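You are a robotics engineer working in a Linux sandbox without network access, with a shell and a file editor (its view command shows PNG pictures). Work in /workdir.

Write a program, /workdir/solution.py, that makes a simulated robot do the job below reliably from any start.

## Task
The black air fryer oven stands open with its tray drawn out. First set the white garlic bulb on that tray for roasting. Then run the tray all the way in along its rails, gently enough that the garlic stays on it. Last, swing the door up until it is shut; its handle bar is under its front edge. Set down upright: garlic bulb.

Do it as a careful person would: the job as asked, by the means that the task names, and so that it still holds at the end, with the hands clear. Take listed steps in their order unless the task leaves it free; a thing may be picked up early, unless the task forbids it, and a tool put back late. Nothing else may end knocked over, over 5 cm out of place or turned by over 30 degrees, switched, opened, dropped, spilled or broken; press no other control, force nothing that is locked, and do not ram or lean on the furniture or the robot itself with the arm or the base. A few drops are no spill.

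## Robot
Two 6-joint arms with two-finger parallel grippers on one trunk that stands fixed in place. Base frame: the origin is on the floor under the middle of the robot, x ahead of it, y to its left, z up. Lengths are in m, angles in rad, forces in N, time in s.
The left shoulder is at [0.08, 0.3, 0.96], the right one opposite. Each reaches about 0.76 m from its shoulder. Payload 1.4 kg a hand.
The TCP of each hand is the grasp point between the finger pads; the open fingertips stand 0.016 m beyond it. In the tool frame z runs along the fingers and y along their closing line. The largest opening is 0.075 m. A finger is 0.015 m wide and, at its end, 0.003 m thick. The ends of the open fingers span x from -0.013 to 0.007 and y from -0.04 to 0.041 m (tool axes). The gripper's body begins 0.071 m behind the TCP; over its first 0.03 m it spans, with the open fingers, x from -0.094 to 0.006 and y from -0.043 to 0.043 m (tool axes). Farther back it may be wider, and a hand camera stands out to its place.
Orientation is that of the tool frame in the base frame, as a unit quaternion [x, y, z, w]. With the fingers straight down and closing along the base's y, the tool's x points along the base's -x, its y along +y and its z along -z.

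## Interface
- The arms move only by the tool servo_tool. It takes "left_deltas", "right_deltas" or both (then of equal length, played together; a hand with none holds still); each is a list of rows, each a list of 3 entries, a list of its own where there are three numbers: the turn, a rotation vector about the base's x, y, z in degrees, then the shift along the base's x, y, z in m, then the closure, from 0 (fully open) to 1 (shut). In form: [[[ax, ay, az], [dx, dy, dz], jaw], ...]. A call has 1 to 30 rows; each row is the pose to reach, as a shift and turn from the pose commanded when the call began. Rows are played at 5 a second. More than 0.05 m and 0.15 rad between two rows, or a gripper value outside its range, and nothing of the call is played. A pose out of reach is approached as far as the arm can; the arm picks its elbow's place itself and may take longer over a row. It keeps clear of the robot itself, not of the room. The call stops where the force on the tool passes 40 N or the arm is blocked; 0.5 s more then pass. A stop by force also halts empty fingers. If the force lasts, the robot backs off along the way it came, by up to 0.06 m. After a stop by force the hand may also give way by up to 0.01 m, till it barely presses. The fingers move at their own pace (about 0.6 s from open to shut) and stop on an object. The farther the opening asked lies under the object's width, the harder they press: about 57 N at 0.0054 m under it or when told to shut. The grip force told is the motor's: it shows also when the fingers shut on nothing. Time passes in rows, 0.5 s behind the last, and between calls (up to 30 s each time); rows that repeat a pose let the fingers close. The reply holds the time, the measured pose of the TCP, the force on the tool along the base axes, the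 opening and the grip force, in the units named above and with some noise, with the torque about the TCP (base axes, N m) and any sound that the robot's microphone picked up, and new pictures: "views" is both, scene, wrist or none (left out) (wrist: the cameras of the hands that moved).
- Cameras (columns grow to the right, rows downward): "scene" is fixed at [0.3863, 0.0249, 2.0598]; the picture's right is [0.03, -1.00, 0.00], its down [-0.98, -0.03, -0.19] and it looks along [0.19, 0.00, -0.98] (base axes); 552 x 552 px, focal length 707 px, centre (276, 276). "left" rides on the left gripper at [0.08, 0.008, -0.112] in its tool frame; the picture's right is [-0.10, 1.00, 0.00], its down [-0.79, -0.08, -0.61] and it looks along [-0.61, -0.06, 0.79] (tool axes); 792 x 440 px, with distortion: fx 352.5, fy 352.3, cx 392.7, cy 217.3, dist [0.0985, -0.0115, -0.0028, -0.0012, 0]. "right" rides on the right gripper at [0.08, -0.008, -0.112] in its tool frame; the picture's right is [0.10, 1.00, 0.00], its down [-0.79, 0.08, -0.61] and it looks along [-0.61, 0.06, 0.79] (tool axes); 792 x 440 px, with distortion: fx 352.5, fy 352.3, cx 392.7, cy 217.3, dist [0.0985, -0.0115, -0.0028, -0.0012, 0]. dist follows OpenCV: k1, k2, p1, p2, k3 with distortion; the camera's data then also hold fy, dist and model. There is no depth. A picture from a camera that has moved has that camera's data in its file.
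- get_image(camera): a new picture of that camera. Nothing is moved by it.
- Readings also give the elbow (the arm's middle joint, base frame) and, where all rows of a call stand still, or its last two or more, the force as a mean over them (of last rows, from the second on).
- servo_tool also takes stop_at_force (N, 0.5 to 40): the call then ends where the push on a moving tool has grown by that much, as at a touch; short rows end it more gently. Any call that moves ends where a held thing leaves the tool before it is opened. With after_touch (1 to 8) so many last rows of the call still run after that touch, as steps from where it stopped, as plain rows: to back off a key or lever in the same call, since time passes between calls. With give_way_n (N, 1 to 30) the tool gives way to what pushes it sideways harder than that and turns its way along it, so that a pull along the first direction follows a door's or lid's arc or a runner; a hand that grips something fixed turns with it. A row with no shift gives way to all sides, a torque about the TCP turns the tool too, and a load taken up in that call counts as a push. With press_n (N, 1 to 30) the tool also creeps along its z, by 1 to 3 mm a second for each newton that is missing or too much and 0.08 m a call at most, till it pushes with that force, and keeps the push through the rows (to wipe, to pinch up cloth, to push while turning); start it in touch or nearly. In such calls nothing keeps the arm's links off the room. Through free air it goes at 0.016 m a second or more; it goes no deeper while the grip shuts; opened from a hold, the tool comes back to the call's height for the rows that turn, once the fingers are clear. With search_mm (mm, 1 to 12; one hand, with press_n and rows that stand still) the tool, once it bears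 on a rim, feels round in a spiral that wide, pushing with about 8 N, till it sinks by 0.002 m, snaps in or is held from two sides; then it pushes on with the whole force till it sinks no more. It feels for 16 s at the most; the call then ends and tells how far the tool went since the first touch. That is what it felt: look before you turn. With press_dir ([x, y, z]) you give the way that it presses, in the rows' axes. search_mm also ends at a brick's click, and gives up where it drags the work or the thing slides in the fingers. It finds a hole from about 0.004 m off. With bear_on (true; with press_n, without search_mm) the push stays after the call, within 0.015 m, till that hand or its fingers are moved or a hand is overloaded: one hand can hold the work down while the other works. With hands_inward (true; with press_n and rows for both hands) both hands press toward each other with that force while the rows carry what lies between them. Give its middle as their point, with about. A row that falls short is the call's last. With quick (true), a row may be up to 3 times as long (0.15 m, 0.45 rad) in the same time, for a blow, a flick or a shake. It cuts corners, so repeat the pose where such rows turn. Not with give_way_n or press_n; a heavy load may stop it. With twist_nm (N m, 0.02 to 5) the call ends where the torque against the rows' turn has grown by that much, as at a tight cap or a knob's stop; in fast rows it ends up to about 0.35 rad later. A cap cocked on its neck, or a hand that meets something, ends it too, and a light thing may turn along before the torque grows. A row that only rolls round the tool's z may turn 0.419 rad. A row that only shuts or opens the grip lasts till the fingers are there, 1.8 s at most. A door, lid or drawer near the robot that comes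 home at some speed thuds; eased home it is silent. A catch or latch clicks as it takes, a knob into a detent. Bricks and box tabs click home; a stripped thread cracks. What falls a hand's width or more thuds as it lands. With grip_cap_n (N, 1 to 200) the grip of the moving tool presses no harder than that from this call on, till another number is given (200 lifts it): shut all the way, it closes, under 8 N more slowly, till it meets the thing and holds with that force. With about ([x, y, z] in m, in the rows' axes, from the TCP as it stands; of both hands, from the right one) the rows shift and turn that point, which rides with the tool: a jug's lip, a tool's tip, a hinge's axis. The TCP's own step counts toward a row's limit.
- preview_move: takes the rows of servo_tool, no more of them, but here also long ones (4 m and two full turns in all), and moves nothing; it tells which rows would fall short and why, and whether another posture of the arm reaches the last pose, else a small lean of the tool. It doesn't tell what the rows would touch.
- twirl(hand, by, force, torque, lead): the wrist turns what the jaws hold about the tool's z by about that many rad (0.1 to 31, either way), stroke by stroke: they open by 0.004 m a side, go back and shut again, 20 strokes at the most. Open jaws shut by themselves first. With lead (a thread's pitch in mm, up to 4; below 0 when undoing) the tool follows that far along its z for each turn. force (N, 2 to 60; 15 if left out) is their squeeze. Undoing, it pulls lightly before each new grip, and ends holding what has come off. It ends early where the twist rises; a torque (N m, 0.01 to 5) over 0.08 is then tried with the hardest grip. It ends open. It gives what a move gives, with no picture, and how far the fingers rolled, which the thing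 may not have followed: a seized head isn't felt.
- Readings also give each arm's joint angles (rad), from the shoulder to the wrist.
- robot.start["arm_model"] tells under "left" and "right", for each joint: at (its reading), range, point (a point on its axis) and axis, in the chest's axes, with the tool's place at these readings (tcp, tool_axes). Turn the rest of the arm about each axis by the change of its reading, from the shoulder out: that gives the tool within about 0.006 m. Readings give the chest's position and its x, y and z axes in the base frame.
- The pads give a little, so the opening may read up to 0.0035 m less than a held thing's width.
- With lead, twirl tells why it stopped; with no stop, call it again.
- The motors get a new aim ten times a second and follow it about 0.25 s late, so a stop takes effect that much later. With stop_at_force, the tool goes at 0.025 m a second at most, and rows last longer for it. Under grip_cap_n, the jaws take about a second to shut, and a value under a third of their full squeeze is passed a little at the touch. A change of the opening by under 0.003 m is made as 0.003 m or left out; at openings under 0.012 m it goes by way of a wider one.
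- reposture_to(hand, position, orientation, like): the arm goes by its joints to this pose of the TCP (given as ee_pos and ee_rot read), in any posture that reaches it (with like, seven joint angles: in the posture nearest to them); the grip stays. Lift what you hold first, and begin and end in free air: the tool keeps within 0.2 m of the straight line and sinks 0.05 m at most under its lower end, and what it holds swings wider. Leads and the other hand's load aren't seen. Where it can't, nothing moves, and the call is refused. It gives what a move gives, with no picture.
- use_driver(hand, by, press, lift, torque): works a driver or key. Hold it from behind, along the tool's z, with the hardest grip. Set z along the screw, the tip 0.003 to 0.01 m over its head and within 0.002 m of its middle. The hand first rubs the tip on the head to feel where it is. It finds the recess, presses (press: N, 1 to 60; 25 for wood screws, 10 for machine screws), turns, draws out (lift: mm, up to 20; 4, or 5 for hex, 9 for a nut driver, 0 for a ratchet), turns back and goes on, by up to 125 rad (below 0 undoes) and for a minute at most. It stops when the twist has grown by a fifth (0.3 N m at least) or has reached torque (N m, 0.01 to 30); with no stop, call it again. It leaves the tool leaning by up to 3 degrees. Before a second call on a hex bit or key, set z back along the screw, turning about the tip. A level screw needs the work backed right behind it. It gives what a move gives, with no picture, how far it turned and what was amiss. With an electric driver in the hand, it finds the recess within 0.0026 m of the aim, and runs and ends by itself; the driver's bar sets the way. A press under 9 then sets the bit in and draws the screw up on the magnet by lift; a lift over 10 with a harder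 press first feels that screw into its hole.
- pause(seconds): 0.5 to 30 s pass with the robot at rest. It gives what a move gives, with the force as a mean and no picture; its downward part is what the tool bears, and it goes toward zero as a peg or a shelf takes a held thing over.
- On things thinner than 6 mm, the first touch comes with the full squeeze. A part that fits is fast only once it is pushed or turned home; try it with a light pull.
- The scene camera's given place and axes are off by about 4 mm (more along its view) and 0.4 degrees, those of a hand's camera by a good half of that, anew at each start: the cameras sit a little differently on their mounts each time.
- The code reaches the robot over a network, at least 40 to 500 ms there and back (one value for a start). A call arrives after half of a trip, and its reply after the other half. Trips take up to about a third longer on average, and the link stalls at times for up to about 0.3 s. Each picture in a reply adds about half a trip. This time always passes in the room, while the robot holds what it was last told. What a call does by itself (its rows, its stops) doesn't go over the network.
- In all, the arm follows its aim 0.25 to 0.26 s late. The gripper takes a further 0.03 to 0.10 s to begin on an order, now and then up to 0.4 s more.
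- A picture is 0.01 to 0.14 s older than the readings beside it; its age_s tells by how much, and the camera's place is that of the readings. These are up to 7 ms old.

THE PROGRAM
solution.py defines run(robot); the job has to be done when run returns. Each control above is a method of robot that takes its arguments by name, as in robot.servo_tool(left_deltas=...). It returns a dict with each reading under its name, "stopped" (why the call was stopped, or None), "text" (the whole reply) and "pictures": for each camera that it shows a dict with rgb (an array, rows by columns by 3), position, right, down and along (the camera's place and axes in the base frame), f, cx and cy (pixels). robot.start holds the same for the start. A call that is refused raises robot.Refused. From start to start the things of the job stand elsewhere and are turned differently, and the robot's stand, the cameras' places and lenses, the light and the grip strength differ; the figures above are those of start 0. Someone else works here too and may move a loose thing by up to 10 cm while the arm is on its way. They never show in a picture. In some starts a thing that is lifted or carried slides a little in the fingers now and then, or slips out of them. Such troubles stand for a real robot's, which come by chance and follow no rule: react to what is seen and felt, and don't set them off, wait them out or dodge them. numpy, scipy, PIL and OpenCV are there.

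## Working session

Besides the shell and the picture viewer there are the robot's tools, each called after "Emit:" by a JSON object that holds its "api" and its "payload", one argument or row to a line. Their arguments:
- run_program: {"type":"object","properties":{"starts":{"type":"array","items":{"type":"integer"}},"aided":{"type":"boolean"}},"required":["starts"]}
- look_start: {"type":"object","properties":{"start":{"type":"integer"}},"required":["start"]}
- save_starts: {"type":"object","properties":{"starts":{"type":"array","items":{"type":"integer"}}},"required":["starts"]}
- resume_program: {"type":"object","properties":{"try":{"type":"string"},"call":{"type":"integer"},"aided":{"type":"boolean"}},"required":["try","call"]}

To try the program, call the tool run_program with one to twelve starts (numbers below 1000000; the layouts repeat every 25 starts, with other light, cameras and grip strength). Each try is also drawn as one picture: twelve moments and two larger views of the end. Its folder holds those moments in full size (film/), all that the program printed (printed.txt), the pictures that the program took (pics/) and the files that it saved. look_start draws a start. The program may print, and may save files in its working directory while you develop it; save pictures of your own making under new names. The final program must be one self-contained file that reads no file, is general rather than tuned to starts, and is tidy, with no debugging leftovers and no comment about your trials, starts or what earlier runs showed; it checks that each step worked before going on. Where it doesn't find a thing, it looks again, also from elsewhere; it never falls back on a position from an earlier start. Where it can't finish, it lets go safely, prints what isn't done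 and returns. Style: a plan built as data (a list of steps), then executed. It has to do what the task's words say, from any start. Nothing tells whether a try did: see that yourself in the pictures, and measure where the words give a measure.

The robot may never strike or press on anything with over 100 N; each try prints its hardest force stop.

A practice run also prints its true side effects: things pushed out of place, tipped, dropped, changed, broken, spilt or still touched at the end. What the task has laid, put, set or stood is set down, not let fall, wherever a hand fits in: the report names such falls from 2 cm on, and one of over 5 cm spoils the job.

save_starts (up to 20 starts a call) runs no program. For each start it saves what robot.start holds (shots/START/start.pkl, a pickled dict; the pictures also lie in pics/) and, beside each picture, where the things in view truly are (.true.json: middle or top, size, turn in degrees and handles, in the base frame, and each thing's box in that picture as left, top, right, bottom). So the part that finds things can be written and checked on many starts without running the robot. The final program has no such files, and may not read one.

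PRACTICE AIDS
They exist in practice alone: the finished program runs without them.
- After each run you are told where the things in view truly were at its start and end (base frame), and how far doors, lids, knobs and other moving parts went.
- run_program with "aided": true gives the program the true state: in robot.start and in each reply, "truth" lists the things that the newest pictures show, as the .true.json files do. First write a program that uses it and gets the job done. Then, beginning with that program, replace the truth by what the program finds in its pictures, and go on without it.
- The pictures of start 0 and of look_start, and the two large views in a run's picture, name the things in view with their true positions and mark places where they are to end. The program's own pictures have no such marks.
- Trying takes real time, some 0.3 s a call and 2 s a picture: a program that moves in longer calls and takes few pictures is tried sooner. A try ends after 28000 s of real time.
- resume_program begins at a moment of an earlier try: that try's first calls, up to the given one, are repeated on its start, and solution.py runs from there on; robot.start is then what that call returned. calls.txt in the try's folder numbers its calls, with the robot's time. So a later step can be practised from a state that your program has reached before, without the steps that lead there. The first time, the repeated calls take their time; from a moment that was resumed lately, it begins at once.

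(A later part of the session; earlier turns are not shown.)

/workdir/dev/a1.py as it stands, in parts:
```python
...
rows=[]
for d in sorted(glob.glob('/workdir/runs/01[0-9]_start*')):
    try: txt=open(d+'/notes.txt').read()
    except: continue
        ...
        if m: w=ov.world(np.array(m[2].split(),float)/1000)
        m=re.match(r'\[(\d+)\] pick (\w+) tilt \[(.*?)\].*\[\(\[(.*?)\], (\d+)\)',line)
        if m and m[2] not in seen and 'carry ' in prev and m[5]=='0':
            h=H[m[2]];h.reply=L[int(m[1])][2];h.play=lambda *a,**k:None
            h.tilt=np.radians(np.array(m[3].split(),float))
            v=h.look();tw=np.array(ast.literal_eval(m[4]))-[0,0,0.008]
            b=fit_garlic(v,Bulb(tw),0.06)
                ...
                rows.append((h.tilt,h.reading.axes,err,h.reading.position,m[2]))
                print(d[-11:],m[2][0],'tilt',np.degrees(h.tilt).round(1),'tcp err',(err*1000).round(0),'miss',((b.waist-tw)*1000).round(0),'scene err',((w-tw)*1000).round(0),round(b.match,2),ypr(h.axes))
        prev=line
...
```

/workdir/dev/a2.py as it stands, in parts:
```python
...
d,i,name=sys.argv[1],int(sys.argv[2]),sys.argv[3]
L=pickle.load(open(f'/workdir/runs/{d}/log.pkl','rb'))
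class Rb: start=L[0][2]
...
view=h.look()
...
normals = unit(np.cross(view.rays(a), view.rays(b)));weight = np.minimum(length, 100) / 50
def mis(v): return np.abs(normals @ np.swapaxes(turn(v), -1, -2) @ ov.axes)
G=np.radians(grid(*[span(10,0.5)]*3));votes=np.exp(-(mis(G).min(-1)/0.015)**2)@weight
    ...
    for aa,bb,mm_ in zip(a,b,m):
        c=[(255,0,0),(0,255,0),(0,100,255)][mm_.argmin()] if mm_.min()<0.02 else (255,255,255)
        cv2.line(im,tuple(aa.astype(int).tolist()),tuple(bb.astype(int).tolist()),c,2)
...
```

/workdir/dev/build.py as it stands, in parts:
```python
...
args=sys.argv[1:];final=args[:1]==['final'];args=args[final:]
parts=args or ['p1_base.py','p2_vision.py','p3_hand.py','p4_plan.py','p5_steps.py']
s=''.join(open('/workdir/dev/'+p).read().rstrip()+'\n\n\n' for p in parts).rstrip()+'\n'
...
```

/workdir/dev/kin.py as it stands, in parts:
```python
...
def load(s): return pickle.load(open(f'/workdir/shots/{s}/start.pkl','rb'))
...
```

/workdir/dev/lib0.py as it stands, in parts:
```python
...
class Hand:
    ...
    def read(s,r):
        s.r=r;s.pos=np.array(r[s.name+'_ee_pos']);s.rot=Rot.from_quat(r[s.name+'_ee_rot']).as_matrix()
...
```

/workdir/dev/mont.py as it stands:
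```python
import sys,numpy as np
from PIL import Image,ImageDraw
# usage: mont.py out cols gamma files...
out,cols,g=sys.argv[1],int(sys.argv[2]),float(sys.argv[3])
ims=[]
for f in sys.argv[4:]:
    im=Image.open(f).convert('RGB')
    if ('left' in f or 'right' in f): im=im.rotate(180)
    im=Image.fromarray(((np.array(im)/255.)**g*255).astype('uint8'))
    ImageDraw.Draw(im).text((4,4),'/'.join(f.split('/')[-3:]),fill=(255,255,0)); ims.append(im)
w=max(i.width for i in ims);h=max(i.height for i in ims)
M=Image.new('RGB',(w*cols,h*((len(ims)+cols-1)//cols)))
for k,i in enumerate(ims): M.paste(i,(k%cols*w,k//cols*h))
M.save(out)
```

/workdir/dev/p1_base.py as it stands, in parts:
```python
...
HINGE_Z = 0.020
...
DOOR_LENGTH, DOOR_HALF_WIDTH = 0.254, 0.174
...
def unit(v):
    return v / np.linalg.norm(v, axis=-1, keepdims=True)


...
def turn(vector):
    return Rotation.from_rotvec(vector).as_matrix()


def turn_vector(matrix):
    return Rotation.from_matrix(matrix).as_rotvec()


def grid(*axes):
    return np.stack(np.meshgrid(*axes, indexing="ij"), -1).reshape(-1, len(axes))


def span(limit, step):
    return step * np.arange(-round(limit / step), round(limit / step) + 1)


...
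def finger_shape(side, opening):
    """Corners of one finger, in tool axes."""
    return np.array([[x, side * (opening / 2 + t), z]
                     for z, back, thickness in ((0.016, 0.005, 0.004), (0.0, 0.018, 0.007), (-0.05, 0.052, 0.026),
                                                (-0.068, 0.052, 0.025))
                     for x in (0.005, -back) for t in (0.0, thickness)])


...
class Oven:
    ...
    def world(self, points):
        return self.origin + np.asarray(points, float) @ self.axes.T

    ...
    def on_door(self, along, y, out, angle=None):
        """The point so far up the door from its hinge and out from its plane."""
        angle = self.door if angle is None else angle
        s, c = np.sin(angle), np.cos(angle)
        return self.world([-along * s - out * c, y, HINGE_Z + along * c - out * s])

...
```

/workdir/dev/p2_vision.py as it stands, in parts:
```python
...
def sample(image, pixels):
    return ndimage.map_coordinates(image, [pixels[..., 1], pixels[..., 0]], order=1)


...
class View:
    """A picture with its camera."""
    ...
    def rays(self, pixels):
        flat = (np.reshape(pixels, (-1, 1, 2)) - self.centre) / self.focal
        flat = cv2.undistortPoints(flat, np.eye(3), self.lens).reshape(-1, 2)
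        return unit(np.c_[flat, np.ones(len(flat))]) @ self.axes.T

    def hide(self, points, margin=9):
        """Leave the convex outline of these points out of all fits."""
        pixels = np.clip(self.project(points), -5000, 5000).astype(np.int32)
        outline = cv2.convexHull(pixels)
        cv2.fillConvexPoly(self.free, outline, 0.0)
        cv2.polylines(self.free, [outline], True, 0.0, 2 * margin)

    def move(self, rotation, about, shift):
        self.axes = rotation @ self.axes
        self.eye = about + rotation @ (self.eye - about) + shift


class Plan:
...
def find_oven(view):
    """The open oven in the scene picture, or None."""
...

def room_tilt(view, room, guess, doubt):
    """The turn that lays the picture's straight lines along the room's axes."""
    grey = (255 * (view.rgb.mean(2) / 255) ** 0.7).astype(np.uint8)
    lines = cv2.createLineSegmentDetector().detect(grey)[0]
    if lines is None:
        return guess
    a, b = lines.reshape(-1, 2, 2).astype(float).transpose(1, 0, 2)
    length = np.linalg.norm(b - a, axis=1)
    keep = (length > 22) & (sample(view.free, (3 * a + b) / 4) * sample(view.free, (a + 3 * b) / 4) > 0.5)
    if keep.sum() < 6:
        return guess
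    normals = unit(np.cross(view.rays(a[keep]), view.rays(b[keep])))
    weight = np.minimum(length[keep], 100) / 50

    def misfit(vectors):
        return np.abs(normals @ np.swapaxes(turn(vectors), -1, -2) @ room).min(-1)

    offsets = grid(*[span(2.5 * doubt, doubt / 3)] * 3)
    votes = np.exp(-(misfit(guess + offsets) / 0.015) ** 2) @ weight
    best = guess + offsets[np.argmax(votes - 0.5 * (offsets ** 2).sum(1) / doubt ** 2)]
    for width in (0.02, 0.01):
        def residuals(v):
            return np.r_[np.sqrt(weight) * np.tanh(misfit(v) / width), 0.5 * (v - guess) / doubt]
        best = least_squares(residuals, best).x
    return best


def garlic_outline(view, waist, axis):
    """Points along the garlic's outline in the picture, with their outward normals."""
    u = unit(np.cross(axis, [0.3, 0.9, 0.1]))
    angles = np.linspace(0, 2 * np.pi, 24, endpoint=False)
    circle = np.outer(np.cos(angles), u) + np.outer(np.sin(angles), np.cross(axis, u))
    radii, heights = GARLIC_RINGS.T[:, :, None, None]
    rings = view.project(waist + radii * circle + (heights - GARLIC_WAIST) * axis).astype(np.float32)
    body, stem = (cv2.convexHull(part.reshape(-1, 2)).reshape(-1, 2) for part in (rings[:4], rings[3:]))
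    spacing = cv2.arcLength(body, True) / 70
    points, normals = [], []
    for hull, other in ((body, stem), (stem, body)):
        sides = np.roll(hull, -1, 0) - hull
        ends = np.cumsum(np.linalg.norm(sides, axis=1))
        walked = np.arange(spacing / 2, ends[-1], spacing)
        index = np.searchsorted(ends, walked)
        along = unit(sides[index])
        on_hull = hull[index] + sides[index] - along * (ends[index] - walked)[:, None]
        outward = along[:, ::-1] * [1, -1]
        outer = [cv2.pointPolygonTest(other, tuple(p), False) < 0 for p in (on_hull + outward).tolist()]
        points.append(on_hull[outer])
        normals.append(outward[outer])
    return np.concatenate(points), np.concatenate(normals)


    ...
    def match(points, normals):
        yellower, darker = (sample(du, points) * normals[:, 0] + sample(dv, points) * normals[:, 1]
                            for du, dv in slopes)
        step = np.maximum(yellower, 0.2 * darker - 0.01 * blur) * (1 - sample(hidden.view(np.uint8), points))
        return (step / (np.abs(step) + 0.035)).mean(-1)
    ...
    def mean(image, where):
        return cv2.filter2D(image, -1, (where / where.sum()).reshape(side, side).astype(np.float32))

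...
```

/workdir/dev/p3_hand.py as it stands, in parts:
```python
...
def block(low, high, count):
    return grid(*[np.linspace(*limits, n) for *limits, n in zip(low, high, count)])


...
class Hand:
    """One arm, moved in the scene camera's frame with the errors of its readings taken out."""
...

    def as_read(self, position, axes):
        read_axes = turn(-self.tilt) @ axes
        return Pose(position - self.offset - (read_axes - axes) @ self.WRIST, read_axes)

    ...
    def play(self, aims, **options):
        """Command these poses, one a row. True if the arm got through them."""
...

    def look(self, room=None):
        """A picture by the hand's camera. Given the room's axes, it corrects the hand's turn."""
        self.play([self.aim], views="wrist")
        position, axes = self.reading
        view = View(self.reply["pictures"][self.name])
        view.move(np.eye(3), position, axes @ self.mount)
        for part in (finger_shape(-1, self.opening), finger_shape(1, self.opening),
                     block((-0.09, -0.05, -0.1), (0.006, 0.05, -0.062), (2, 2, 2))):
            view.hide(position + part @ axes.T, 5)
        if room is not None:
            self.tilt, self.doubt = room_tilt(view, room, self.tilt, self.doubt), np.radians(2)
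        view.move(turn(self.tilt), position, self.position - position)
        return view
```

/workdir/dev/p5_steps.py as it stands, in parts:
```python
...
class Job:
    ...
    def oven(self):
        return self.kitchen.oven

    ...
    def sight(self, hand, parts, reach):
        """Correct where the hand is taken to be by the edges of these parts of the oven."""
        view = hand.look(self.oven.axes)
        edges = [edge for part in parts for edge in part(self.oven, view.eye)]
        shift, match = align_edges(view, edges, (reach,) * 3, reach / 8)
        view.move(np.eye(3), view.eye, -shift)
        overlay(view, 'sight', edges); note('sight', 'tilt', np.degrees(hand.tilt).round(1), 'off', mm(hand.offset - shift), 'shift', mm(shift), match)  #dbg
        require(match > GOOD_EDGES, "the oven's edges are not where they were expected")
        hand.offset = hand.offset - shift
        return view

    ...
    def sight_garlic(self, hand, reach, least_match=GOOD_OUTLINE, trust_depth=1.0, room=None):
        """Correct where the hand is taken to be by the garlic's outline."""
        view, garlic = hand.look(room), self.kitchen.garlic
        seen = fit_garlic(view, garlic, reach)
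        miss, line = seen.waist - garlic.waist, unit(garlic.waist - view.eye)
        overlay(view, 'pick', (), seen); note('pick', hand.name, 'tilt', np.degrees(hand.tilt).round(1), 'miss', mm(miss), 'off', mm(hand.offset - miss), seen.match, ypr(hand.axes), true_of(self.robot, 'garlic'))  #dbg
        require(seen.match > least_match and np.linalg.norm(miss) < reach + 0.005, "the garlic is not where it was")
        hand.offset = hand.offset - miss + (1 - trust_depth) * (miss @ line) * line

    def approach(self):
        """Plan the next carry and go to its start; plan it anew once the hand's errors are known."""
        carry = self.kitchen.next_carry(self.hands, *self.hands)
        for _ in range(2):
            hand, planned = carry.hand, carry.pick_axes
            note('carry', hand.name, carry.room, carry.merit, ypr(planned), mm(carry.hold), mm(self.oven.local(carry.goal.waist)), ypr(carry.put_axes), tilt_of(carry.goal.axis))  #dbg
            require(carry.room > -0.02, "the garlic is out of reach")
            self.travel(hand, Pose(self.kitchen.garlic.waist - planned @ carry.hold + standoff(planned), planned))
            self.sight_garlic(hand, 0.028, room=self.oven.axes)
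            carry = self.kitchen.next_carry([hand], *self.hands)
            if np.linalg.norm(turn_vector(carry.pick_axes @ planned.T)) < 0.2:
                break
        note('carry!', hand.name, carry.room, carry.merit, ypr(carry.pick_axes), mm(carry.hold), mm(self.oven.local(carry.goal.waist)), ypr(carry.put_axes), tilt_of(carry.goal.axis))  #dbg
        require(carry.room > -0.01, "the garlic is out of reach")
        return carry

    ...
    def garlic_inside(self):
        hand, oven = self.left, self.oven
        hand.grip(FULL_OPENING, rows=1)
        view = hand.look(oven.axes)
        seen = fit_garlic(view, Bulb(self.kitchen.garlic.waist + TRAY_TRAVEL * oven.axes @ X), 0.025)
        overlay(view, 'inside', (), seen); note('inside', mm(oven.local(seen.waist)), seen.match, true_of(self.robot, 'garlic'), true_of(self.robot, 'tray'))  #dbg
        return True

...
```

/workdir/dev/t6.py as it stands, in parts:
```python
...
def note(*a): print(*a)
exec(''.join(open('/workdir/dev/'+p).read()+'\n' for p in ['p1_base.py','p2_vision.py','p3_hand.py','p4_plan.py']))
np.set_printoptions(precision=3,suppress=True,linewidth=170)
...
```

```bash
cd /workdir/dev; python3 - <<'EOF'
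import re
p=open('p1_base.py').read()
p=p.replace('''        return self.world([-along * s - out * c, y, HINGE_Z + along * c - out * s])''','''        return self.world(np.transpose([-along * s - out * c, y, HINGE_Z + along * c - out * s]))''')
open('p1_base.py','w').write(p)
p=open('p2_vision.py').read()
a=p.index('def room_tilt');b=p.index('def garlic_outline')
p=p[:a]+'''def room_tilt(view, oven, guess, doubt):
    """The turn that lays the picture's straight lines along the room's axes or, near the door, along the door's."""
    grey = (255 * (view.rgb.mean(2) / 255) ** 0.7).astype(np.uint8)
    lines = cv2.createLineSegmentDetector().detect(grey)[0]
    if lines is None:
        return guess
    a, b = lines.reshape(-1, 2, 2).astype(float).transpose(1, 0, 2)
    length = np.linalg.norm(b - a, axis=1)
    keep = (length > 22) & (sample(view.free, (3 * a + b) / 4) * sample(view.free, (a + 3 * b) / 4) > 0.5)
    if keep.sum() < 6:
        return guess
    a, b, weight = view.rays(a[keep]), view.rays(b[keep]), np.minimum(length[keep], 100) / 50
    normals = unit(np.cross(a, b))
    door = oven.on_door(*grid(np.linspace(0, DOOR_LENGTH, 20), span(DOOR_HALF_WIDTH, 0.015), [0, 0.02, 0.04]).T)
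    off_door = (unit(a + b) @ turn(guess).T @ unit(door - view.eye).T).max(1) < np.cos(2 * doubt)
    directions = np.c_[oven.axes, oven.axes @ turn(-oven.door * Y)]
    barred = np.outer(off_door, [0, 0, 0, 1, 1, 1])

    def misfit(vectors):
        return (np.abs(normals @ np.swapaxes(turn(vectors), -1, -2) @ directions) + barred).min(-1)

    offsets = grid(*[span(3 * doubt, doubt / 4)] * 3)
    votes = np.exp(-(misfit(guess + offsets) / 0.015) ** 2) @ weight
    best = guess + offsets[np.argmax(votes - 0.5 * (offsets ** 2).sum(1) / doubt ** 2)]
    for width in (0.02, 0.01):
        def residuals(v):
            return np.r_[np.sqrt(weight) * np.tanh(misfit(v) / width), 0.5 * (v - guess) / doubt]
        best = least_squares(residuals, best).x
    return best


'''+p[b:]
open('p2_vision.py','w').write(p)
p=open('p3_hand.py').read()
p=p.replace('def look(self, room=None):','def look(self, oven=None):').replace("Given the room's axes, it corrects the hand's turn.","Given the oven, it corrects the hand's turn.").replace('if room is not None:','if oven:').replace('room_tilt(view, room, self.tilt','room_tilt(view, oven, self.tilt')
open('p3_hand.py','w').write(p)
p=open('p5_steps.py').read()
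p=p.replace('hand.look(self.oven.axes)','hand.look(self.oven)').replace('hand.look(oven.axes)','hand.look(oven)').replace('room=None','oven=None').replace('hand.look(room)','hand.look(oven)').replace('room=self.oven.axes','oven=self.oven')
open('p5_steps.py','w').write(p)
p=open('a1.py').read()
p=p.replace("h.tilt=np.radians(np.array(m[3].split(),float))\n            v=h.look()","old=np.array(m[3].split(),float);h.tilt=np.zeros(3);h.doubt=np.radians(3.5);t0=time.time()\n            v=h.look(ov);t0=time.time()-t0")
p=p.replace("'tcp err',","'was',old,round(t0,2),'tcp err',").replace("'scene err',((w-tw)*1000).round(0),","").replace("'/workdir/runs/01[0-9]_start*'","'/workdir/runs/01[034]_start*'")
p+='''
def res2(q): return np.concatenate([e-(A-turn(t)@A)@q[:3]-np.cross(t,q[3:6])-q[6:9] for t,A,e,_,_ in rows])
r=least_squares(lambda q:np.r_[res2(q),0.01*(q[:3]-Hand.WRIST)],np.zeros(9));print(r.x,res2(r.x).reshape(-1,3).std(0))
r=least_squares(lambda q:res2(np.r_[Hand.WRIST,q]),np.zeros(6));print(r.x,r.fun.reshape(-1,3).std(0))
'''
open('a1.py','w').write(p)
EOF
python3 a1.py
```

```text
/010_start1 r tilt [ 2.4 -4.3 -0.9] was [ 2.4 -4.3 -0.9] 0.14 tcp err [-5.  1. 14.] miss [15.  3. -6.] 0.56 [ 7. 38.  3.]
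/010_start1 l tilt [ 2.6 -0.3 -2.4] was [ 2.6 -0.5 -2.5] 0.12 tcp err [ 2.  3. -6.] miss [-3. -1.  5.] 0.58 [-19.  34.   3.]
010_start11 r tilt [ 2.8  1.6 -1.1] was [ 2.8  1.6 -1.1] 0.18 tcp err [ 0. -1. -5.] miss [-3.  6.  3.] 0.56 [16. 35.  4.]
/010_start2 l tilt [1.4 0.5 1.7] was [1.4 0.7 2.1] 0.12 tcp err [ 2.  2. -9.] miss [-2.  4.  7.] 0.55 [-27.  29.   1.]
010_start23 r tilt [-0.8 -1.7  1.4] was [-0.8 -1.7  1.4] 0.11 tcp err [ 0. -1.  6.] miss [ 4.  2. -3.] 0.57 [ 3. 38. -1.]
010_start23 l tilt [-1.  -0.1 -0.2] was [-1.   0.  -0.3] 0.11 tcp err [-2. -0. -3.] miss [ 2. -2.  3.] 0.47 [-2. 34. -0.]
/010_start4 l tilt [0.2 2.2 0.8] was [0.2 2.2 1.4] 0.21 tcp err [  4.   4. -13.] miss [-7. -2.  8.] 0.63 [-23.  28.  -1.]
/010_start4 r tilt [-0.5  2.1  0.5] was [-0.5  2.   1. ] 0.12 tcp err [ 1. -2. -9.] miss [-6.  2.  5.] 0.62 [ 6. 45. -1.]
/013_start1 r tilt [ 2.5 -4.5 -0.8] was [ 2.5 -4.4 -0.9] 0.1 tcp err [-5.  1. 14.] miss [16.  4. -6.] 0.62 [ 7. 38.  3.]
/013_start1 l tilt [ 2.7 -0.5 -2.3] was [ 2.7 -0.4 -2.4] 0.15 tcp err [ 1.  4. -7.] miss [-1. -2.  7.] 0.65 [-14.  34.   3.]
/013_start7 r tilt [-1.5  0.3  3.3] was [-1.5  0.3  2.8] 0.09 tcp err [ 1. -2. -4.] miss [-2. -2.  3.] 0.65 [15. 69.  3.]
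014_start25 r tilt [ 0.2 -1.3 -0.1] was [ 0.3 -1.3 -0.1] 0.17 tcp err [-3. -2.  5.] miss [ 6.  3. -3.] 0.58 [39. 44. -1.]
014_start25 l tilt [2.3 1.2 0.9] was [2.3 1.2 0.9] 0.13 tcp err [  5.   6. -11.] miss [-7.  1.  8.] 0.63 [-12.  35.   2.]
014_start28 r tilt [ 1.  -1.9  0.3] was [ 1.  -1.9  0.1] 0.19 tcp err [0. 0. 5.] miss [ 5.  3. -1.] 0.64 [17. 40.  1.]
014_start28 l tilt [ 4.8  1.  -1. ] was [ 4.8  0.9 -0.9] 0.12 tcp err [  5.   6. -14.] miss [-8.  2.  9.] 0.6 [-17.  32.   5.]
014_start29 l tilt [0.4 2.  1.6] was [0.3 2.  1.5] 0.13 tcp err [ -1.   7. -12.] miss [-1. -3.  8.] 0.52 [-24.  28.  -1.]
014_start30 r tilt [-1.9  2.3  0.9] was [-1.9  2.4 -0.2] 0.15 tcp err [ 0. -3. -8.] miss [-6.  0.  4.] 0.59 [ 8. 42. -2.]
014_start30 l tilt [1.  2.3 0.8] was [ 1.   2.3 -0.2] 0.1 tcp err [  4.   3. -12.] miss [-9.  1.  7.] 0.63 [-40.  36.  -1.]
014_start33 r tilt [-0.1 -5.1  0.2] was [-0.1 -4.8 -0.2] 0.13 tcp err [-4.  3. 16.] miss [16. -3. -8.] 0.62 [13. 37. -1.]
014_start33 l tilt [-1.3 -1.3  1.2] was [-1.3 -1.4  1.3] 0.12 tcp err [-2. -1.  1.] miss [5. 1. 2.] 0.59 [-14.  32.  -2.]
014_start34 r tilt [-2.7  2.6  3.8] was [-2.7  2.6  3.9] 0.16 tcp err [  2.  -3. -10.] miss [-10.   2.   6.] 0.63 [ 8. 45. -3.]
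014_start34 l tilt [-1.6 -0.9  0.4] was [-1.6 -1.   0.3] 0.11 tcp err [-5. -4.  4.] miss [ 7.  1. -1.] 0.63 [-18.  31.  -2.]
014_start36 r tilt [ 2.1  1.7 -2.3] was [ 2.1  1.7 -2.3] 0.22 tcp err [-1. -1. -4.] miss [-3.  3.  2.] 0.62 [16. 43.  3.]
014_start36 l tilt [ 1.8 -3.  -1.7] was [ 1.8 -3.  -1.7] 0.1 tcp err [-1. -4.  0.] miss [7. 6. 2.] 0.62 [-41.  38.   4.]
014_start37 r tilt [-1.1 -0.5 -0.5] was [-1.1 -0.5  0.1] 0.23 tcp err [ 0. -0. -1.] miss [ 1. -3.  1.] 0.65 [14. 41. -2.]
014_start37 l tilt [ 8.  -3.8  0.2] was [ 8.1 -3.7  0.7] 0.14 tcp err [ 13.  17. -39.] miss [-4.  1. 44.] 0.62 [-8. 31.  9.]
014_start41 r tilt [-0.1 -3.1 -2.2] was [-0.1 -2.9 -2.4] 0.13 tcp err [-3.  3. 10.] miss [11. -7. -5.] 0.61 [ 5. 40. -0.]
014_start41 l tilt [ 1.7 -1.8 -0.7] was [ 1.7 -1.9 -0.7] 0.12 tcp err [ 2. -1. -4.] miss [1. 4. 4.] 0.64 [-47.  34.   3.]
014_start44 r tilt [0.6 2.9 0.3] was [ 0.2  4.4 -3.1] 0.19 tcp err [  2.  -5. -12.] miss [-9.  6.  6.] 0.62 [ 6. 34.  2.]
014_start44 l tilt [-2.1  0.5 -0.1] was [-2.1  0.6 -0.1] 0.13 tcp err [-3.  0. -2.] miss [ 2. -5.  2.] 0.61 [-17.  34.  -3.]
014_start46 r tilt [-1.  -3.2  0.1] was [-1.  -3.2  0.1] 0.18 tcp err [-1.  2.  7.] miss [ 9. -4. -2.] 0.61 [ 9. 40. -2.]
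014_start46 l tilt [ 3.3 -1.4 -0. ] was [ 3.3 -1.4  0. ] 0.15 tcp err [-1.  2. -5.] miss [4. 4. 6.] 0.59 [-12.  23.   3.]
[ 0.043  0.118 -0.143] [0.005 0.004 0.006] [0.007 0.003 0.009] [0.003 0.004 0.01 ]
[ 0.199  0.06  -0.071 -0.039 -0.04  -0.171 -0.     0.    -0.002] [0.005 0.004 0.006]
[ 0.033 -0.11   0.08  -0.     0.    -0.002] [0.005 0.004 0.007]
```

```bash
cd /workdir/dev; python3 - <<'EOF'
p=open('a2.py').read()
p=p.replace("def mis(v): return np.abs(normals @ np.swapaxes(turn(v), -1, -2) @ ov.axes)","""door = ov.on_door(*grid(np.linspace(0, DOOR_LENGTH, 20), span(DOOR_HALF_WIDTH, 0.015), [0, 0.02, 0.04]).T)
off_door = (unit(view.rays(a) + view.rays(b)) @ unit(door - view.eye).T).max(1) < np.cos(0.12)
directions = np.c_[ov.axes, ov.axes @ turn(-ov.door * Y)];barred = np.outer(off_door, [0, 0, 0, 1, 1, 1])
def mis(v): return np.abs(normals @ np.swapaxes(turn(v), -1, -2) @ directions)+barred""").replace("(0,100,255)]","(0,100,255),(255,255,0),(0,255,0),(255,0,255)]")
open('a2.py','w').write(p)
EOF
python3 a2.py 014_start37 31 left
```

```text
-0.5
[ 8.   4.  -0.5] 43.0
[ 8.  -4.   0.5] 42.5
[8.5 5.5 8. ] 27.7
[ 7.5 -2.5 10. ] 26.0
[3.  6.  8.5] 20.9
[-3.   6.5  7.5] 20.2
```

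View /tmp/m.png

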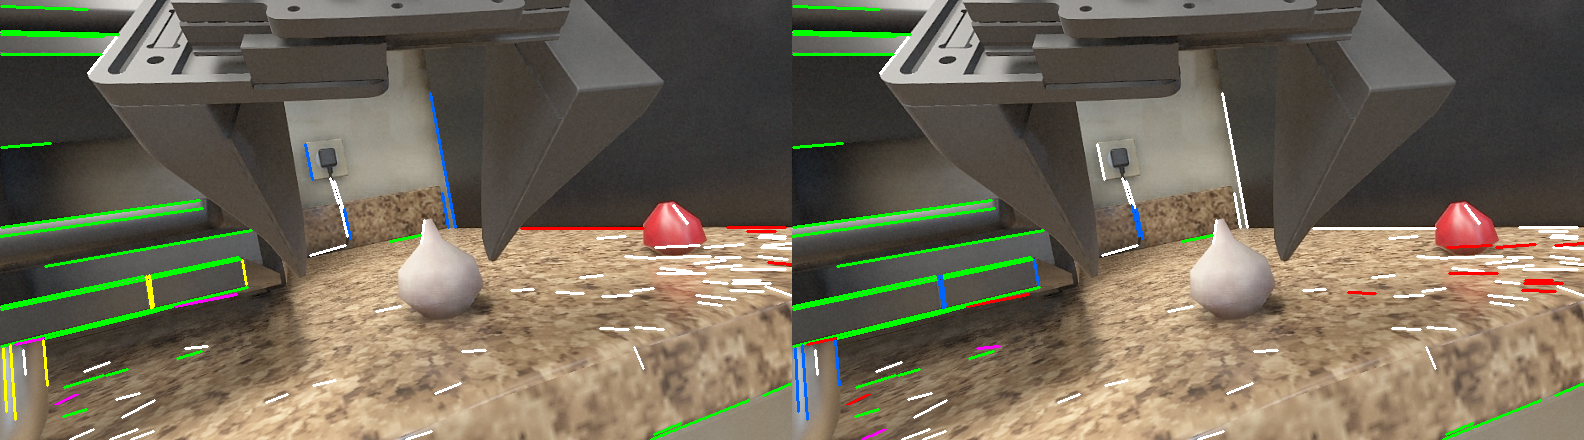

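```bash
cd /workdir/dev; cat > a3.py <<'EOF'
# robustness of room_tilt: reference = chain of estimates; perturb and refit
from t6 import *
import glob,re,copy
from multiprocessing import Pool
src=open('p2_vision.py').read();src=src[src.index('def room_tilt'):src.index('def garlic_outline')]
variants={'lin':'np.minimum(length[keep], 100) / 50','sq':'(np.minimum(length[keep], 120) / 60) ** 2','off':'np.minimum(length[keep] - 20, 120) / 40'}
F={}
for n,w in variants.items():
    g=dict(globals());exec(re.sub(r'view.rays\(b\[keep\]\), .*','view.rays(b[keep]), '+w,src),g);F[n]=g['room_tilt']
def one(d):
    txt=open(d+'/notes.txt').read();L=pickle.load(open(d+'/log.pkl','rb'));rng=np.random.default_rng(0)
    class Rb: start=L[0][2]
    H={n:Hand(Rb,n) for n in ('left','right')};ov=find_oven(View(L[0][2]['pictures']['scene']));out=[];prev=''
    for line in txt.split('\n'):
        if line.startswith('    c'): continue
        m=re.match(r'\[(\d+)\] pick (\w+) tilt \[(.*?)\]',line) if 'carry ' in prev else None
        m=m or re.match(r'\[(\d+)\] (sight) tilt \[(.*?)\]',line)
        prev=line
        if not m or 'door' in prev or len(out)>5: continue
        h=H['right' if m[2]=='right' else 'left'];h.reply=L[int(m[1])][2];h.play=lambda *a,**k:None
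        h.tilt=np.radians(np.array(m[3].split(),float))
        if 'start37' in d and m[2]=='left': h.tilt=np.radians([8,4,-.5])
        v=h.look();res={}
        for n,f in F.items():
            ref=f(v,ov,np.zeros(3),np.radians(1));E=[]
            for k in range(4):
                e=np.radians(3.5)*np.random.default_rng(k+int(m[1])).normal(size=3)
                E.append(np.degrees(np.linalg.norm(f(v,ov,e,np.radians(3.5))-ref)))
            res[n]=(np.degrees(np.linalg.norm(ref)),max(E))
        out.append((d[-7:],m[1],m[2],res))
    return out
with Pool(2) as P: R=sum(P.map(one,sorted(glob.glob('/workdir/runs/014_start*'))),[])
for d,i,n,res in R:
    if max(max(v) for v in res.values())>1.5: print(d,i,n,{k:np.round(v,1).tolist() for k,v in res.items()})
print(len(R),{n:(np.mean([r[3][n][0] for r in R]).round(2),np.mean([r[3][n][1] for r in R]).round(2)) for n in F})
EOF
time python3 a3.py
```

```text
start36 55 left {'lin': [0.2, 8.0], 'sq': [0.2, 8.1], 'off': [0.1, 8.1]}
start37 31 left {'lin': [0.2, 7.8], 'sq': [0.3, 0.0], 'off': [0.2, 0.0]}
start37 67 left {'lin': [0.9, 0.1], 'sq': [0.8, 2.4], 'off': [0.8, 0.1]}
start44 5 right {'lin': [3.4, 0.3], 'sq': [3.4, 0.2], 'off': [3.4, 0.3]}
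72 {'lin': (np.float64(0.27), np.float64(0.28)), 'sq': (np.float64(0.3), np.float64(0.21)), 'off': (np.float64(0.28), np.float64(0.18))}
real	2m3.529s
user	3m46.584s
sys	0m15.352s
```

```bash
cd /workdir/dev; sed -i 's|np.minimum(length\[keep\], 100) / 50|np.minimum(length[keep] - 20, 120) / 40|' p2_vision.py; python3 a1.py | tail -11; python3 - <<'EOF'
import pickle,numpy as np
rows=pickle.load(open('/tmp/rows.pkl','rb'))
from scipy.spatial.transform import Rotation as R
T=[];E=[]
for t,A,e,p,n in rows:
    col=np.array([0.08,0.3 if n=='left' else -0.3,0]);w=p+A@[-0.044,0,-0.166]-col;w[2]=0;o=w/np.linalg.norm(w);s=np.cross([0,0,1],o);B=np.array([o,s,[0,0,1]])
    f=A[:,2]*[1,1,0];f/=np.linalg.norm(f);C=np.array([f,np.cross([0,0,1],f),[0,0,1]])
    T.append(np.r_[B@t,C@t]);E.append(np.r_[B@e,C@e])
T=np.array(T);E=np.array(E);np.set_printoptions(precision=3,suppress=True)
for k,sl in (('arm',slice(0,3)),('hand',slice(3,6))):
    M=np.c_[T[:,sl],np.ones(len(T))];c=np.linalg.lstsq(M,E[:,sl],rcond=None)[0];print(k,c.T,(E[:,sl]-M@c).std(0),np.degrees(T[:,sl]).std(0),sep='\n')
EOF
```

```text
014_start37 r tilt [-1.1 -0.5 -0.5] was [-1.1 -0.5  0.1] 0.24 tcp err [ 0. -0. -1.] miss [ 1. -3.  1.] 0.65 [14. 41. -2.]
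014_start37 l tilt [ 8.1  4.  -0.3] was [ 8.1 -3.7  0.7] 0.14 tcp err [ 15.  17. -30.] miss [-25.   2.  19.] 0.64 [-9. 39.  8.]
014_start41 r tilt [-0.1 -3.1 -2.3] was [-0.1 -2.9 -2.4] 0.13 tcp err [-3.  4. 10.] miss [12. -8. -5.] 0.61 [ 5. 40. -0.]
014_start41 l tilt [ 1.7 -1.8 -0.7] was [ 1.7 -1.9 -0.7] 0.13 tcp err [ 2. -2. -4.] miss [1. 4. 4.] 0.64 [-47.  34.   3.]
014_start44 r tilt [0.6 2.9 0.3] was [ 0.2  4.4 -3.1] 0.2 tcp err [  2.  -5. -12.] miss [-9.  6.  6.] 0.62 [ 6. 34.  2.]
014_start44 l tilt [-2.1  0.5 -0.2] was [-2.1  0.6 -0.1] 0.13 tcp err [-3.  0. -2.] miss [ 2. -5.  2.] 0.61 [-17.  34.  -3.]
014_start46 r tilt [-1.  -3.2  0.2] was [-1.  -3.2  0.1] 0.18 tcp err [-1.  2.  7.] miss [ 8. -4. -2.] 0.61 [ 9. 40. -2.]
014_start46 l tilt [ 3.3 -1.4  0.1] was [ 3.3 -1.4  0. ] 0.15 tcp err [-1.  2. -5.] miss [4. 4. 6.] 0.59 [-11.  23.   3.]
[ 0.068  0.059 -0.147] [0.005 0.005 0.003] [0.009 0.003 0.005] [0.004 0.004 0.01 ]
[-0.103  0.046 -0.269  0.015 -0.001  0.216  0.     0.001 -0.002] [0.005 0.005 0.003]
[ 0.053 -0.053  0.106  0.     0.001 -0.002] [0.005 0.005 0.003]
arm
[[ 0.007  0.005  0.027 -0.001]
 [-0.022  0.057 -0.064  0.001]
 [ 0.021 -0.19  -0.001 -0.002]]
[0.002 0.004 0.002]
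[1.68  2.829 1.437]
hand
[[ 0.035  0.04   0.026 -0.001]
 [ 0.068  0.017  0.017  0.001]
 [-0.043 -0.208 -0.017 -0.002]]
[0.002 0.004 0.002]
[2.17  2.433 1.437]
```

```bash
cd /workdir/runs; for d in 014_start*; do echo -n "$d "; grep -E '\] (inside|sight|bar|swing|inspect left)' $d/notes.txt | sed -E 's/tilt \[[^]]*\] off \[[^]]*\] //; s/np.float64//g; s/ +/ /g; s/\[\(.*//; s/^\[[0-9]+\] //' | tr '\n' '|' | cut -c1-470; echo; done; python3 - <<'EOF'
import pickle
L=pickle.load(open('/workdir/runs/013_start7/log.pkl','rb'))
print([t for t in L[168][2]['truth'] if 'garlic' in t['name']])
EOF
python3 ../dev/mont.py /tmp/m.png 2 0.8 014_start25/ov_*inside.jpg 014_start30/ov_*inside.jpg 014_start38/ov_*inside.jpg $(ls 014_start38/ov_*sight.jpg | tail -1)
```

```text
014_start25 inspect left |sight shift [-7.4 0. -1.6] 0.551|sight shift [-0.9 2.3 0.4] 0.685|inside [ 78.8 -10.1 101. ] 0.317 |sight shift [-1.2 -4.4 -0.3] 0.602|bar 4.9 0.014 [-244.3 -6.5 18.2]|swing True 53.553 0.014 [19.8 1.1 43.2]|swing True 2.776 0.014 [ 3.3 -2.3 -0.2]|sight shift [-0.2 -0.2 0.6] 0.725|

014_start28 inspect left |sight shift [-0.3 0.6 -3.2] 0.544|sight shift [-2.2 2. -1.2] 0.717|inside [ 78.8 40. 101.6] 0.357 |sight shift [ 2.2 -1.5 -2. ] 0.61|bar 7.7 0.014 [-246.8 -6.1 18.6]|swing True 54.283 0.014 [21.6 -1.2 45.7]|swing True 3.442 0.014 [5.9 5. 0.3]|sight shift [-1.1 -1.8 0.8] 0.718|

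014_start29 inspect left |sight shift [-0.1 3.2 -7.2] 0.571|sight shift [-0.5 -1.6 1.2] 0.695|inside [ 78.3 -5. 101.2] 0.338 |sight shift [-0.2 0.1 -1.4] 0.551|bar 7.6 0.014 [-246.7 -6.6 16.8]|swing True 54.185 0.014 [22.4 2.9 44.6]|swing True 3.02 0.014 [ 4.4 1.7 -0.3]|sight shift [-0.1 -0.8 0.8] 0.736|

014_start30 inspect left |sight shift [-4.4 -1.5 -2.2] 0.572|sight shift [0.6 0.6 1. ] 0.706|inside [65.6 -5.1 99.6] 0.318 |sight shift [ 3.4 0.2 -2.2] 0.58|bar 6.9 0.014 [-246.1 -7.2 18. ]|swing True 54.623 0.014 [22. 0.9 46.8]|swing True 2.831 0.014 [ 3.7 0.2 -0.4]|sight shift [-1.4 -2.2 0.2] 0.722|

014_start33 inspect left |sight shift [-4.8 -1.2 -1.6] 0.565|sight shift [-1.8 2. -1.6] 0.688|inside [ 78.7 -4.7 102.6] 0.334 |sight shift [ 3.5 -1.3 0.5] 0.612|bar 6.8 0.014 [-246. -6. 16.3]|swing True 53.918 0.014 [24.2 0.4 41.8]|swing True 2.778 0.014 [ 3.3 -1.2 0.4]|sight shift [-1.9 -1.2 -1.8] 0.718|

014_start34 inspect left |sight shift [-4.8 1.6 -0.1] 0.572|sight shift [-7.2 0.8 -1. ] 0.75|inside [107.7 50.6 99.7] 0.391 |sight shift [ 8.6 -4.2 -1. ] 0.539|bar 5.6 0.014 [-245. -5.9 16.3]|swing True 53.829 0.014 [23.9 0.6 41.5]|swing True 2.89 0.014 [3.5 1.4 1.2]|sight shift [-0.8 -1.6 -2.6] 0.718|

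014_start36 inspect left |sight shift [-6.9 -6.6 -3.2] 0.556|sight shift [-3.8 2.8 1.4] 0.675|inside [134.6 -2.9 98.5] 0.25 |sight shift [ 3.4 -4.1 -2.7] 0.61|bar 5.7 0.014 [-245.1 -7.1 18.1]|swing True 52.986 0.014 [21.6 -1.9 38.9]|swing True 3.087 0.014 [4.3 1.9 1.3]|sight shift [-1. -0.2 -0.2] 0.722|

014_start37 
014_start38 sight shift [ 9.6 0. -2.8] 0.552|sight shift [ 0.4 -0.6 -1. ] 0.713|inside [ 41.6 -15.8 101.8] 0.111 |sight shift [-4.1 -4.8 1. ] 0.556|bar 3.8 0.014 [-243.4 -6.4 14.8]|swing True 52.361 0.014 [23.2 1.5 35.3]|swing True 2.707 0.015 [ 2.6 -2.1 1.8]|sight shift [ 2.2 -1.5 -2.2] 0.702|

014_start41 inspect left |sight shift [-4.6 -2.7 -1.9] 0.584|sight shift [-0.2 -2. -0.4] 0.798|inside [93.8 2.1 99.7] 0.242 |sight shift [ 1. -1.7 -0.2] 0.643|bar 4.9 0.014 [-244.3 -5.7 15.5]|swing True 52.499 0.014 [19.6 -1.7 38. ]|swing True 2.908 0.014 [3.2 1.5 3. ]|sight shift [-0.6 -1.1 -2.2] 0.741|

014_start44 inspect left |sight shift [-1. -1.5 -1.6] 0.578|sight shift [ 0.1 0.3 -1.6] 0.676|inside [100.5 48.5 101.4] 0.348 |sight shift [ 0.7 -2.8 0. ] 0.539|bar 6.5 0.014 [-245.8 -7. 16.8]|swing True 53.967 0.014 [23.7 2.1 42.6]|swing True 2.824 0.014 [ 3.7 -0.9 -0.7]|sight shift [-0.6 -0.3 -0.8] 0.69|

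014_start46 inspect left |sight shift [-4.2 -1.6 -4.4] 0.574|sight shift [-2.1 0.2 -0.8] 0.686|inside [ 70.2 42.8 102. ] 0.404 |sight shift [-1.6 -3.4 0.2] 0.572|bar 4.6 0.014 [-244.1 -6.5 17.5]|swing True 53.667 0.014 [21.2 -1.5 42.8]|swing True 2.706 0.014 [3. 0.1 0.2]|sight shift [ 0.8 -0.2 -1.4] 0.732|

[{'name': 'garlic bulb', 'centre': [0.546, -0.242, 0.932], 'size': [0.052, 0.045, 0.057], 'yaw': -161.0, 'tilt': 105, 'foot_top_z': [0.903, 0.962]}]
```

View /tmp/m.png

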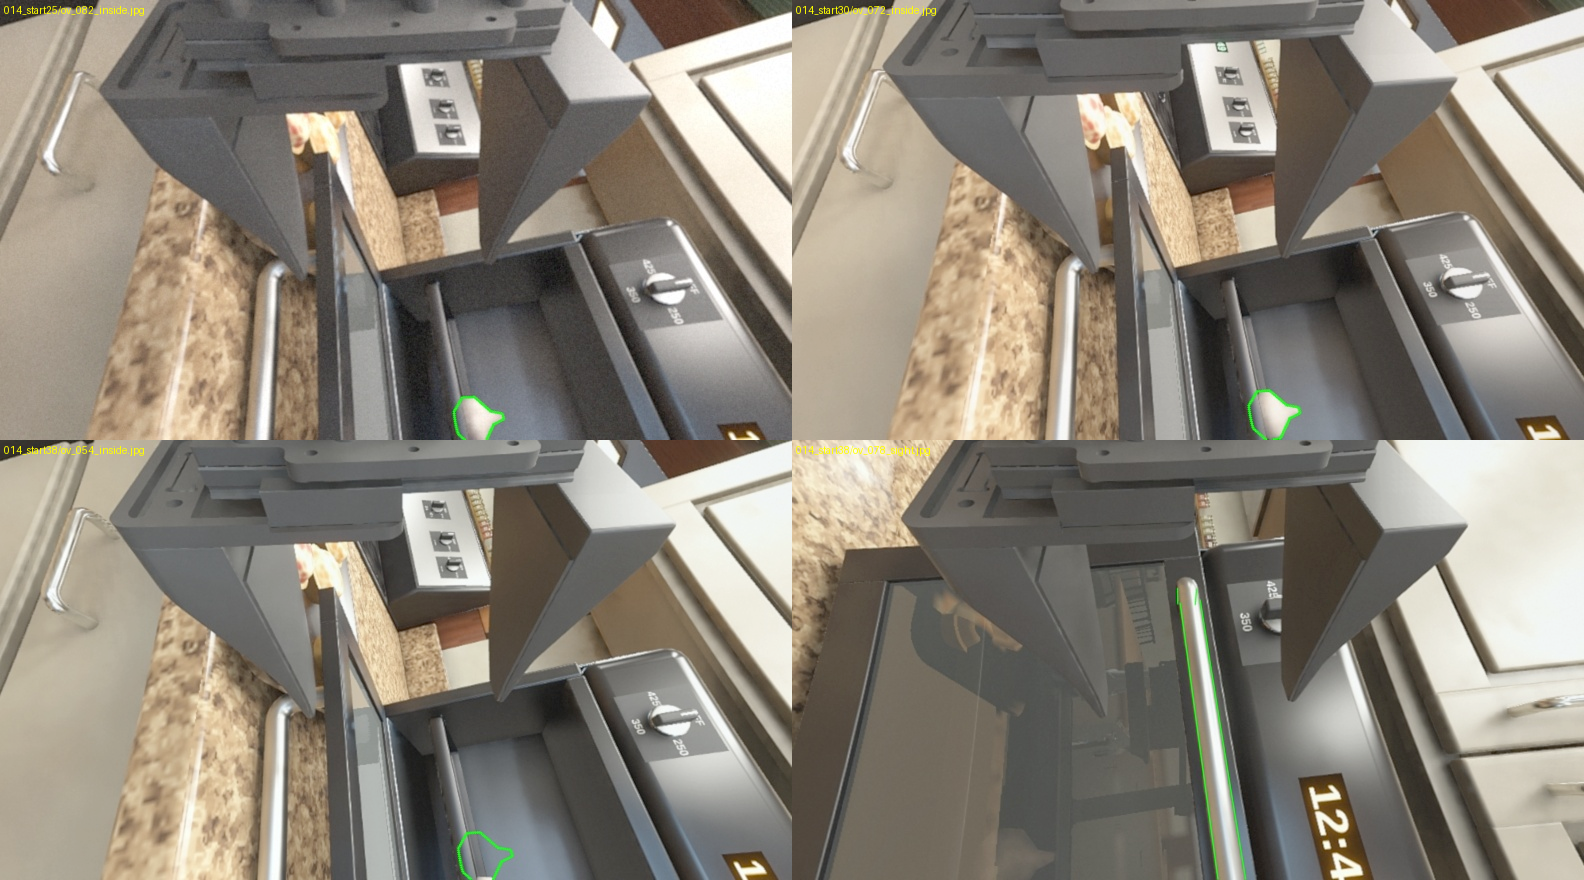

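```bash
cd /workdir/dev; cp p5_steps.py p5_v2.py; python3 - <<'EOF'
p=open('p3_hand.py').read()
a=p.index('    def look(self, oven=None):')
p=p[:a]+'''    def look(self):
        self.play([self.aim], views="wrist")
        return self.view()

    def view(self):
        """The picture just taken by the hand's camera, placed as well as is now known."""
        position, axes = self.reading
        view = View(self.reply["pictures"][self.name])
        view.move(np.eye(3), position, axes @ self.mount)
        for part in (finger_shape(-1, self.opening), finger_shape(1, self.opening),
                     block((-0.09, -0.05, -0.1), (0.006, 0.05, -0.062), (2, 2, 2))):
            view.hide(position + part @ axes.T, 5)
        view.move(turn(self.tilt), position, self.position - position)
        return view

    def lean(self, change):
        """Take the hand to be tilted by so much more. It then hangs off its reading as from a longer lever."""
        outward = unit((self.position - self.column) * [1, 1, 0])
        self.tilt = turn_vector(turn(change) @ turn(self.tilt))
        self.offset = self.offset + np.cross(change, 0.07 * outward + 0.12 * Z)

    def level(self, oven):
        """Correct the hand's tilt by the straight lines in the picture just taken."""
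        self.lean(room_tilt(self.view(), oven, self.doubt))
        self.doubt = np.radians(2.5)
        return self.view()
'''
p=p.replace('''    def as_read(self''','''    def holds(self, least_width):
        return self.opening > least_width and self.reply[f"{self.name}_grip_force"] > 3

    def as_read(self''')
open('p3_hand.py','w').write(p)

p=open('p2_vision.py').read()
p=p.replace('def room_tilt(view, oven, guess, doubt):','def room_tilt(view, oven, doubt):')
p=p.replace('''    lines = cv2.createLineSegmentDetector().detect(grey)[0]
    if lines is None:
        return guess
    a, b = lines.reshape(-1, 2, 2).astype(float).transpose(1, 0, 2)
''','''    lines = cv2.createLineSegmentDetector().detect(grey)[0]
    a, b = np.reshape([] if lines is None else lines, (-1, 2, 2)).astype(float).transpose(1, 0, 2)
''').replace('''        return guess
''','''        return np.zeros(3)
''').replace(' @ turn(guess).T @ unit(door',' @ unit(door')
p=p.replace('''    offsets = grid(*[span(3 * doubt, doubt / 4)] * 3)
    votes = np.exp(-(misfit(guess + offsets) / 0.015) ** 2) @ weight
    best = guess + offsets[np.argmax(votes - 0.5 * (offsets ** 2).sum(1) / doubt ** 2)]''','''    tilts = grid(*[span(3 * doubt, doubt / 4)] * 3)
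    votes = np.exp(-(misfit(tilts) / 0.015) ** 2) @ weight
    best = tilts[np.argmax(votes - 0.5 * (tilts ** 2).sum(1) / doubt ** 2)]''').replace('0.5 * (v - guess) / doubt','0.5 * v / doubt')
open('p2_vision.py','w').write(p)
EOF
cat > a4.py <<'EOF'
from t6 import *
import glob,re
def views_of(f):
    V,w=pickle.load(open(f,'rb'));out=[]
    for d in V:
        v=View.__new__(View);v.__dict__.update(d);v.rgb=v.rgb.astype('f4');v.free=v.free.astype('f4');out.append(v)
    return out,w
def cases():
  for d in sorted(glob.glob('/workdir/runs/01[123]_start*')):
    L=pickle.load(open(d+'/log.pkl','rb'));last=None
    for f in sorted(glob.glob(d+'/lie_*.pkl')):
        i=int(f[-7:-4]);T=[t for t in L[i][2].get('truth') or [] if 'garlic' in t['name']]
        j=max(k for k in range(i) if 'scene' in L[k][2]['pictures'])
        key=str(T)
        if key==last: continue
        last=key;V,w=views_of(f)
        yield d[-11:],i,T[0] if T else None,V,View(L[j][2]['pictures']['scene']),w
if __name__=='__main__':
  for d,i,T,V,S,w in cases(): print(d,i,T and (T['tilt'],T['centre'],T['yaw']),w)
EOF
python3 a4.py
```

```text
/011_start1 35 (0, [0.567, -0.095, 0.943], 21.0) [ 0.566 -0.089  0.935]
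/011_start1 64 (0, [0.547, -0.142, 0.943], 18.0) [ 0.548 -0.132  0.935]
/011_start1 89 (0, [0.525, -0.061, 0.943], 22.0) [ 0.535 -0.135  0.935]
/011_start1 119 (0, [0.513, -0.151, 0.943], 7.0) [ 0.514 -0.142  0.935]
/011_start1 157 (123, [0.507, -0.17, 0.931], -104.0) [ 0.516 -0.159  0.935]
/012_start7 55 (60, [0.569, -0.21, 0.94], -88.0) [ 0.584 -0.218  0.935]
/013_start1 44 (0, [0.615, -0.144, 0.943], 19.0) [ 0.616 -0.135  0.935]
/013_start1 108 (0, [0.692, 0.215, 1.023], 31.0) [0.695 0.225 1.014]
/013_start7 12 (0, [0.571, -0.195, 0.943], -55.0) [ 0.578 -0.203  0.935]
/013_start7 48 (60, [0.569, -0.211, 0.94], -85.0) [ 0.584 -0.219  0.935]
/013_start7 78 (60, [0.557, -0.226, 0.94], 31.0) [ 0.561 -0.229  0.935]
/013_start7 129 (123, [0.606, -0.17, 0.931], 111.0) [ 0.608 -0.181  0.935]
/013_start7 166 (105, [0.546, -0.242, 0.932], -161.0) [ 0.556 -0.258  0.935]
```

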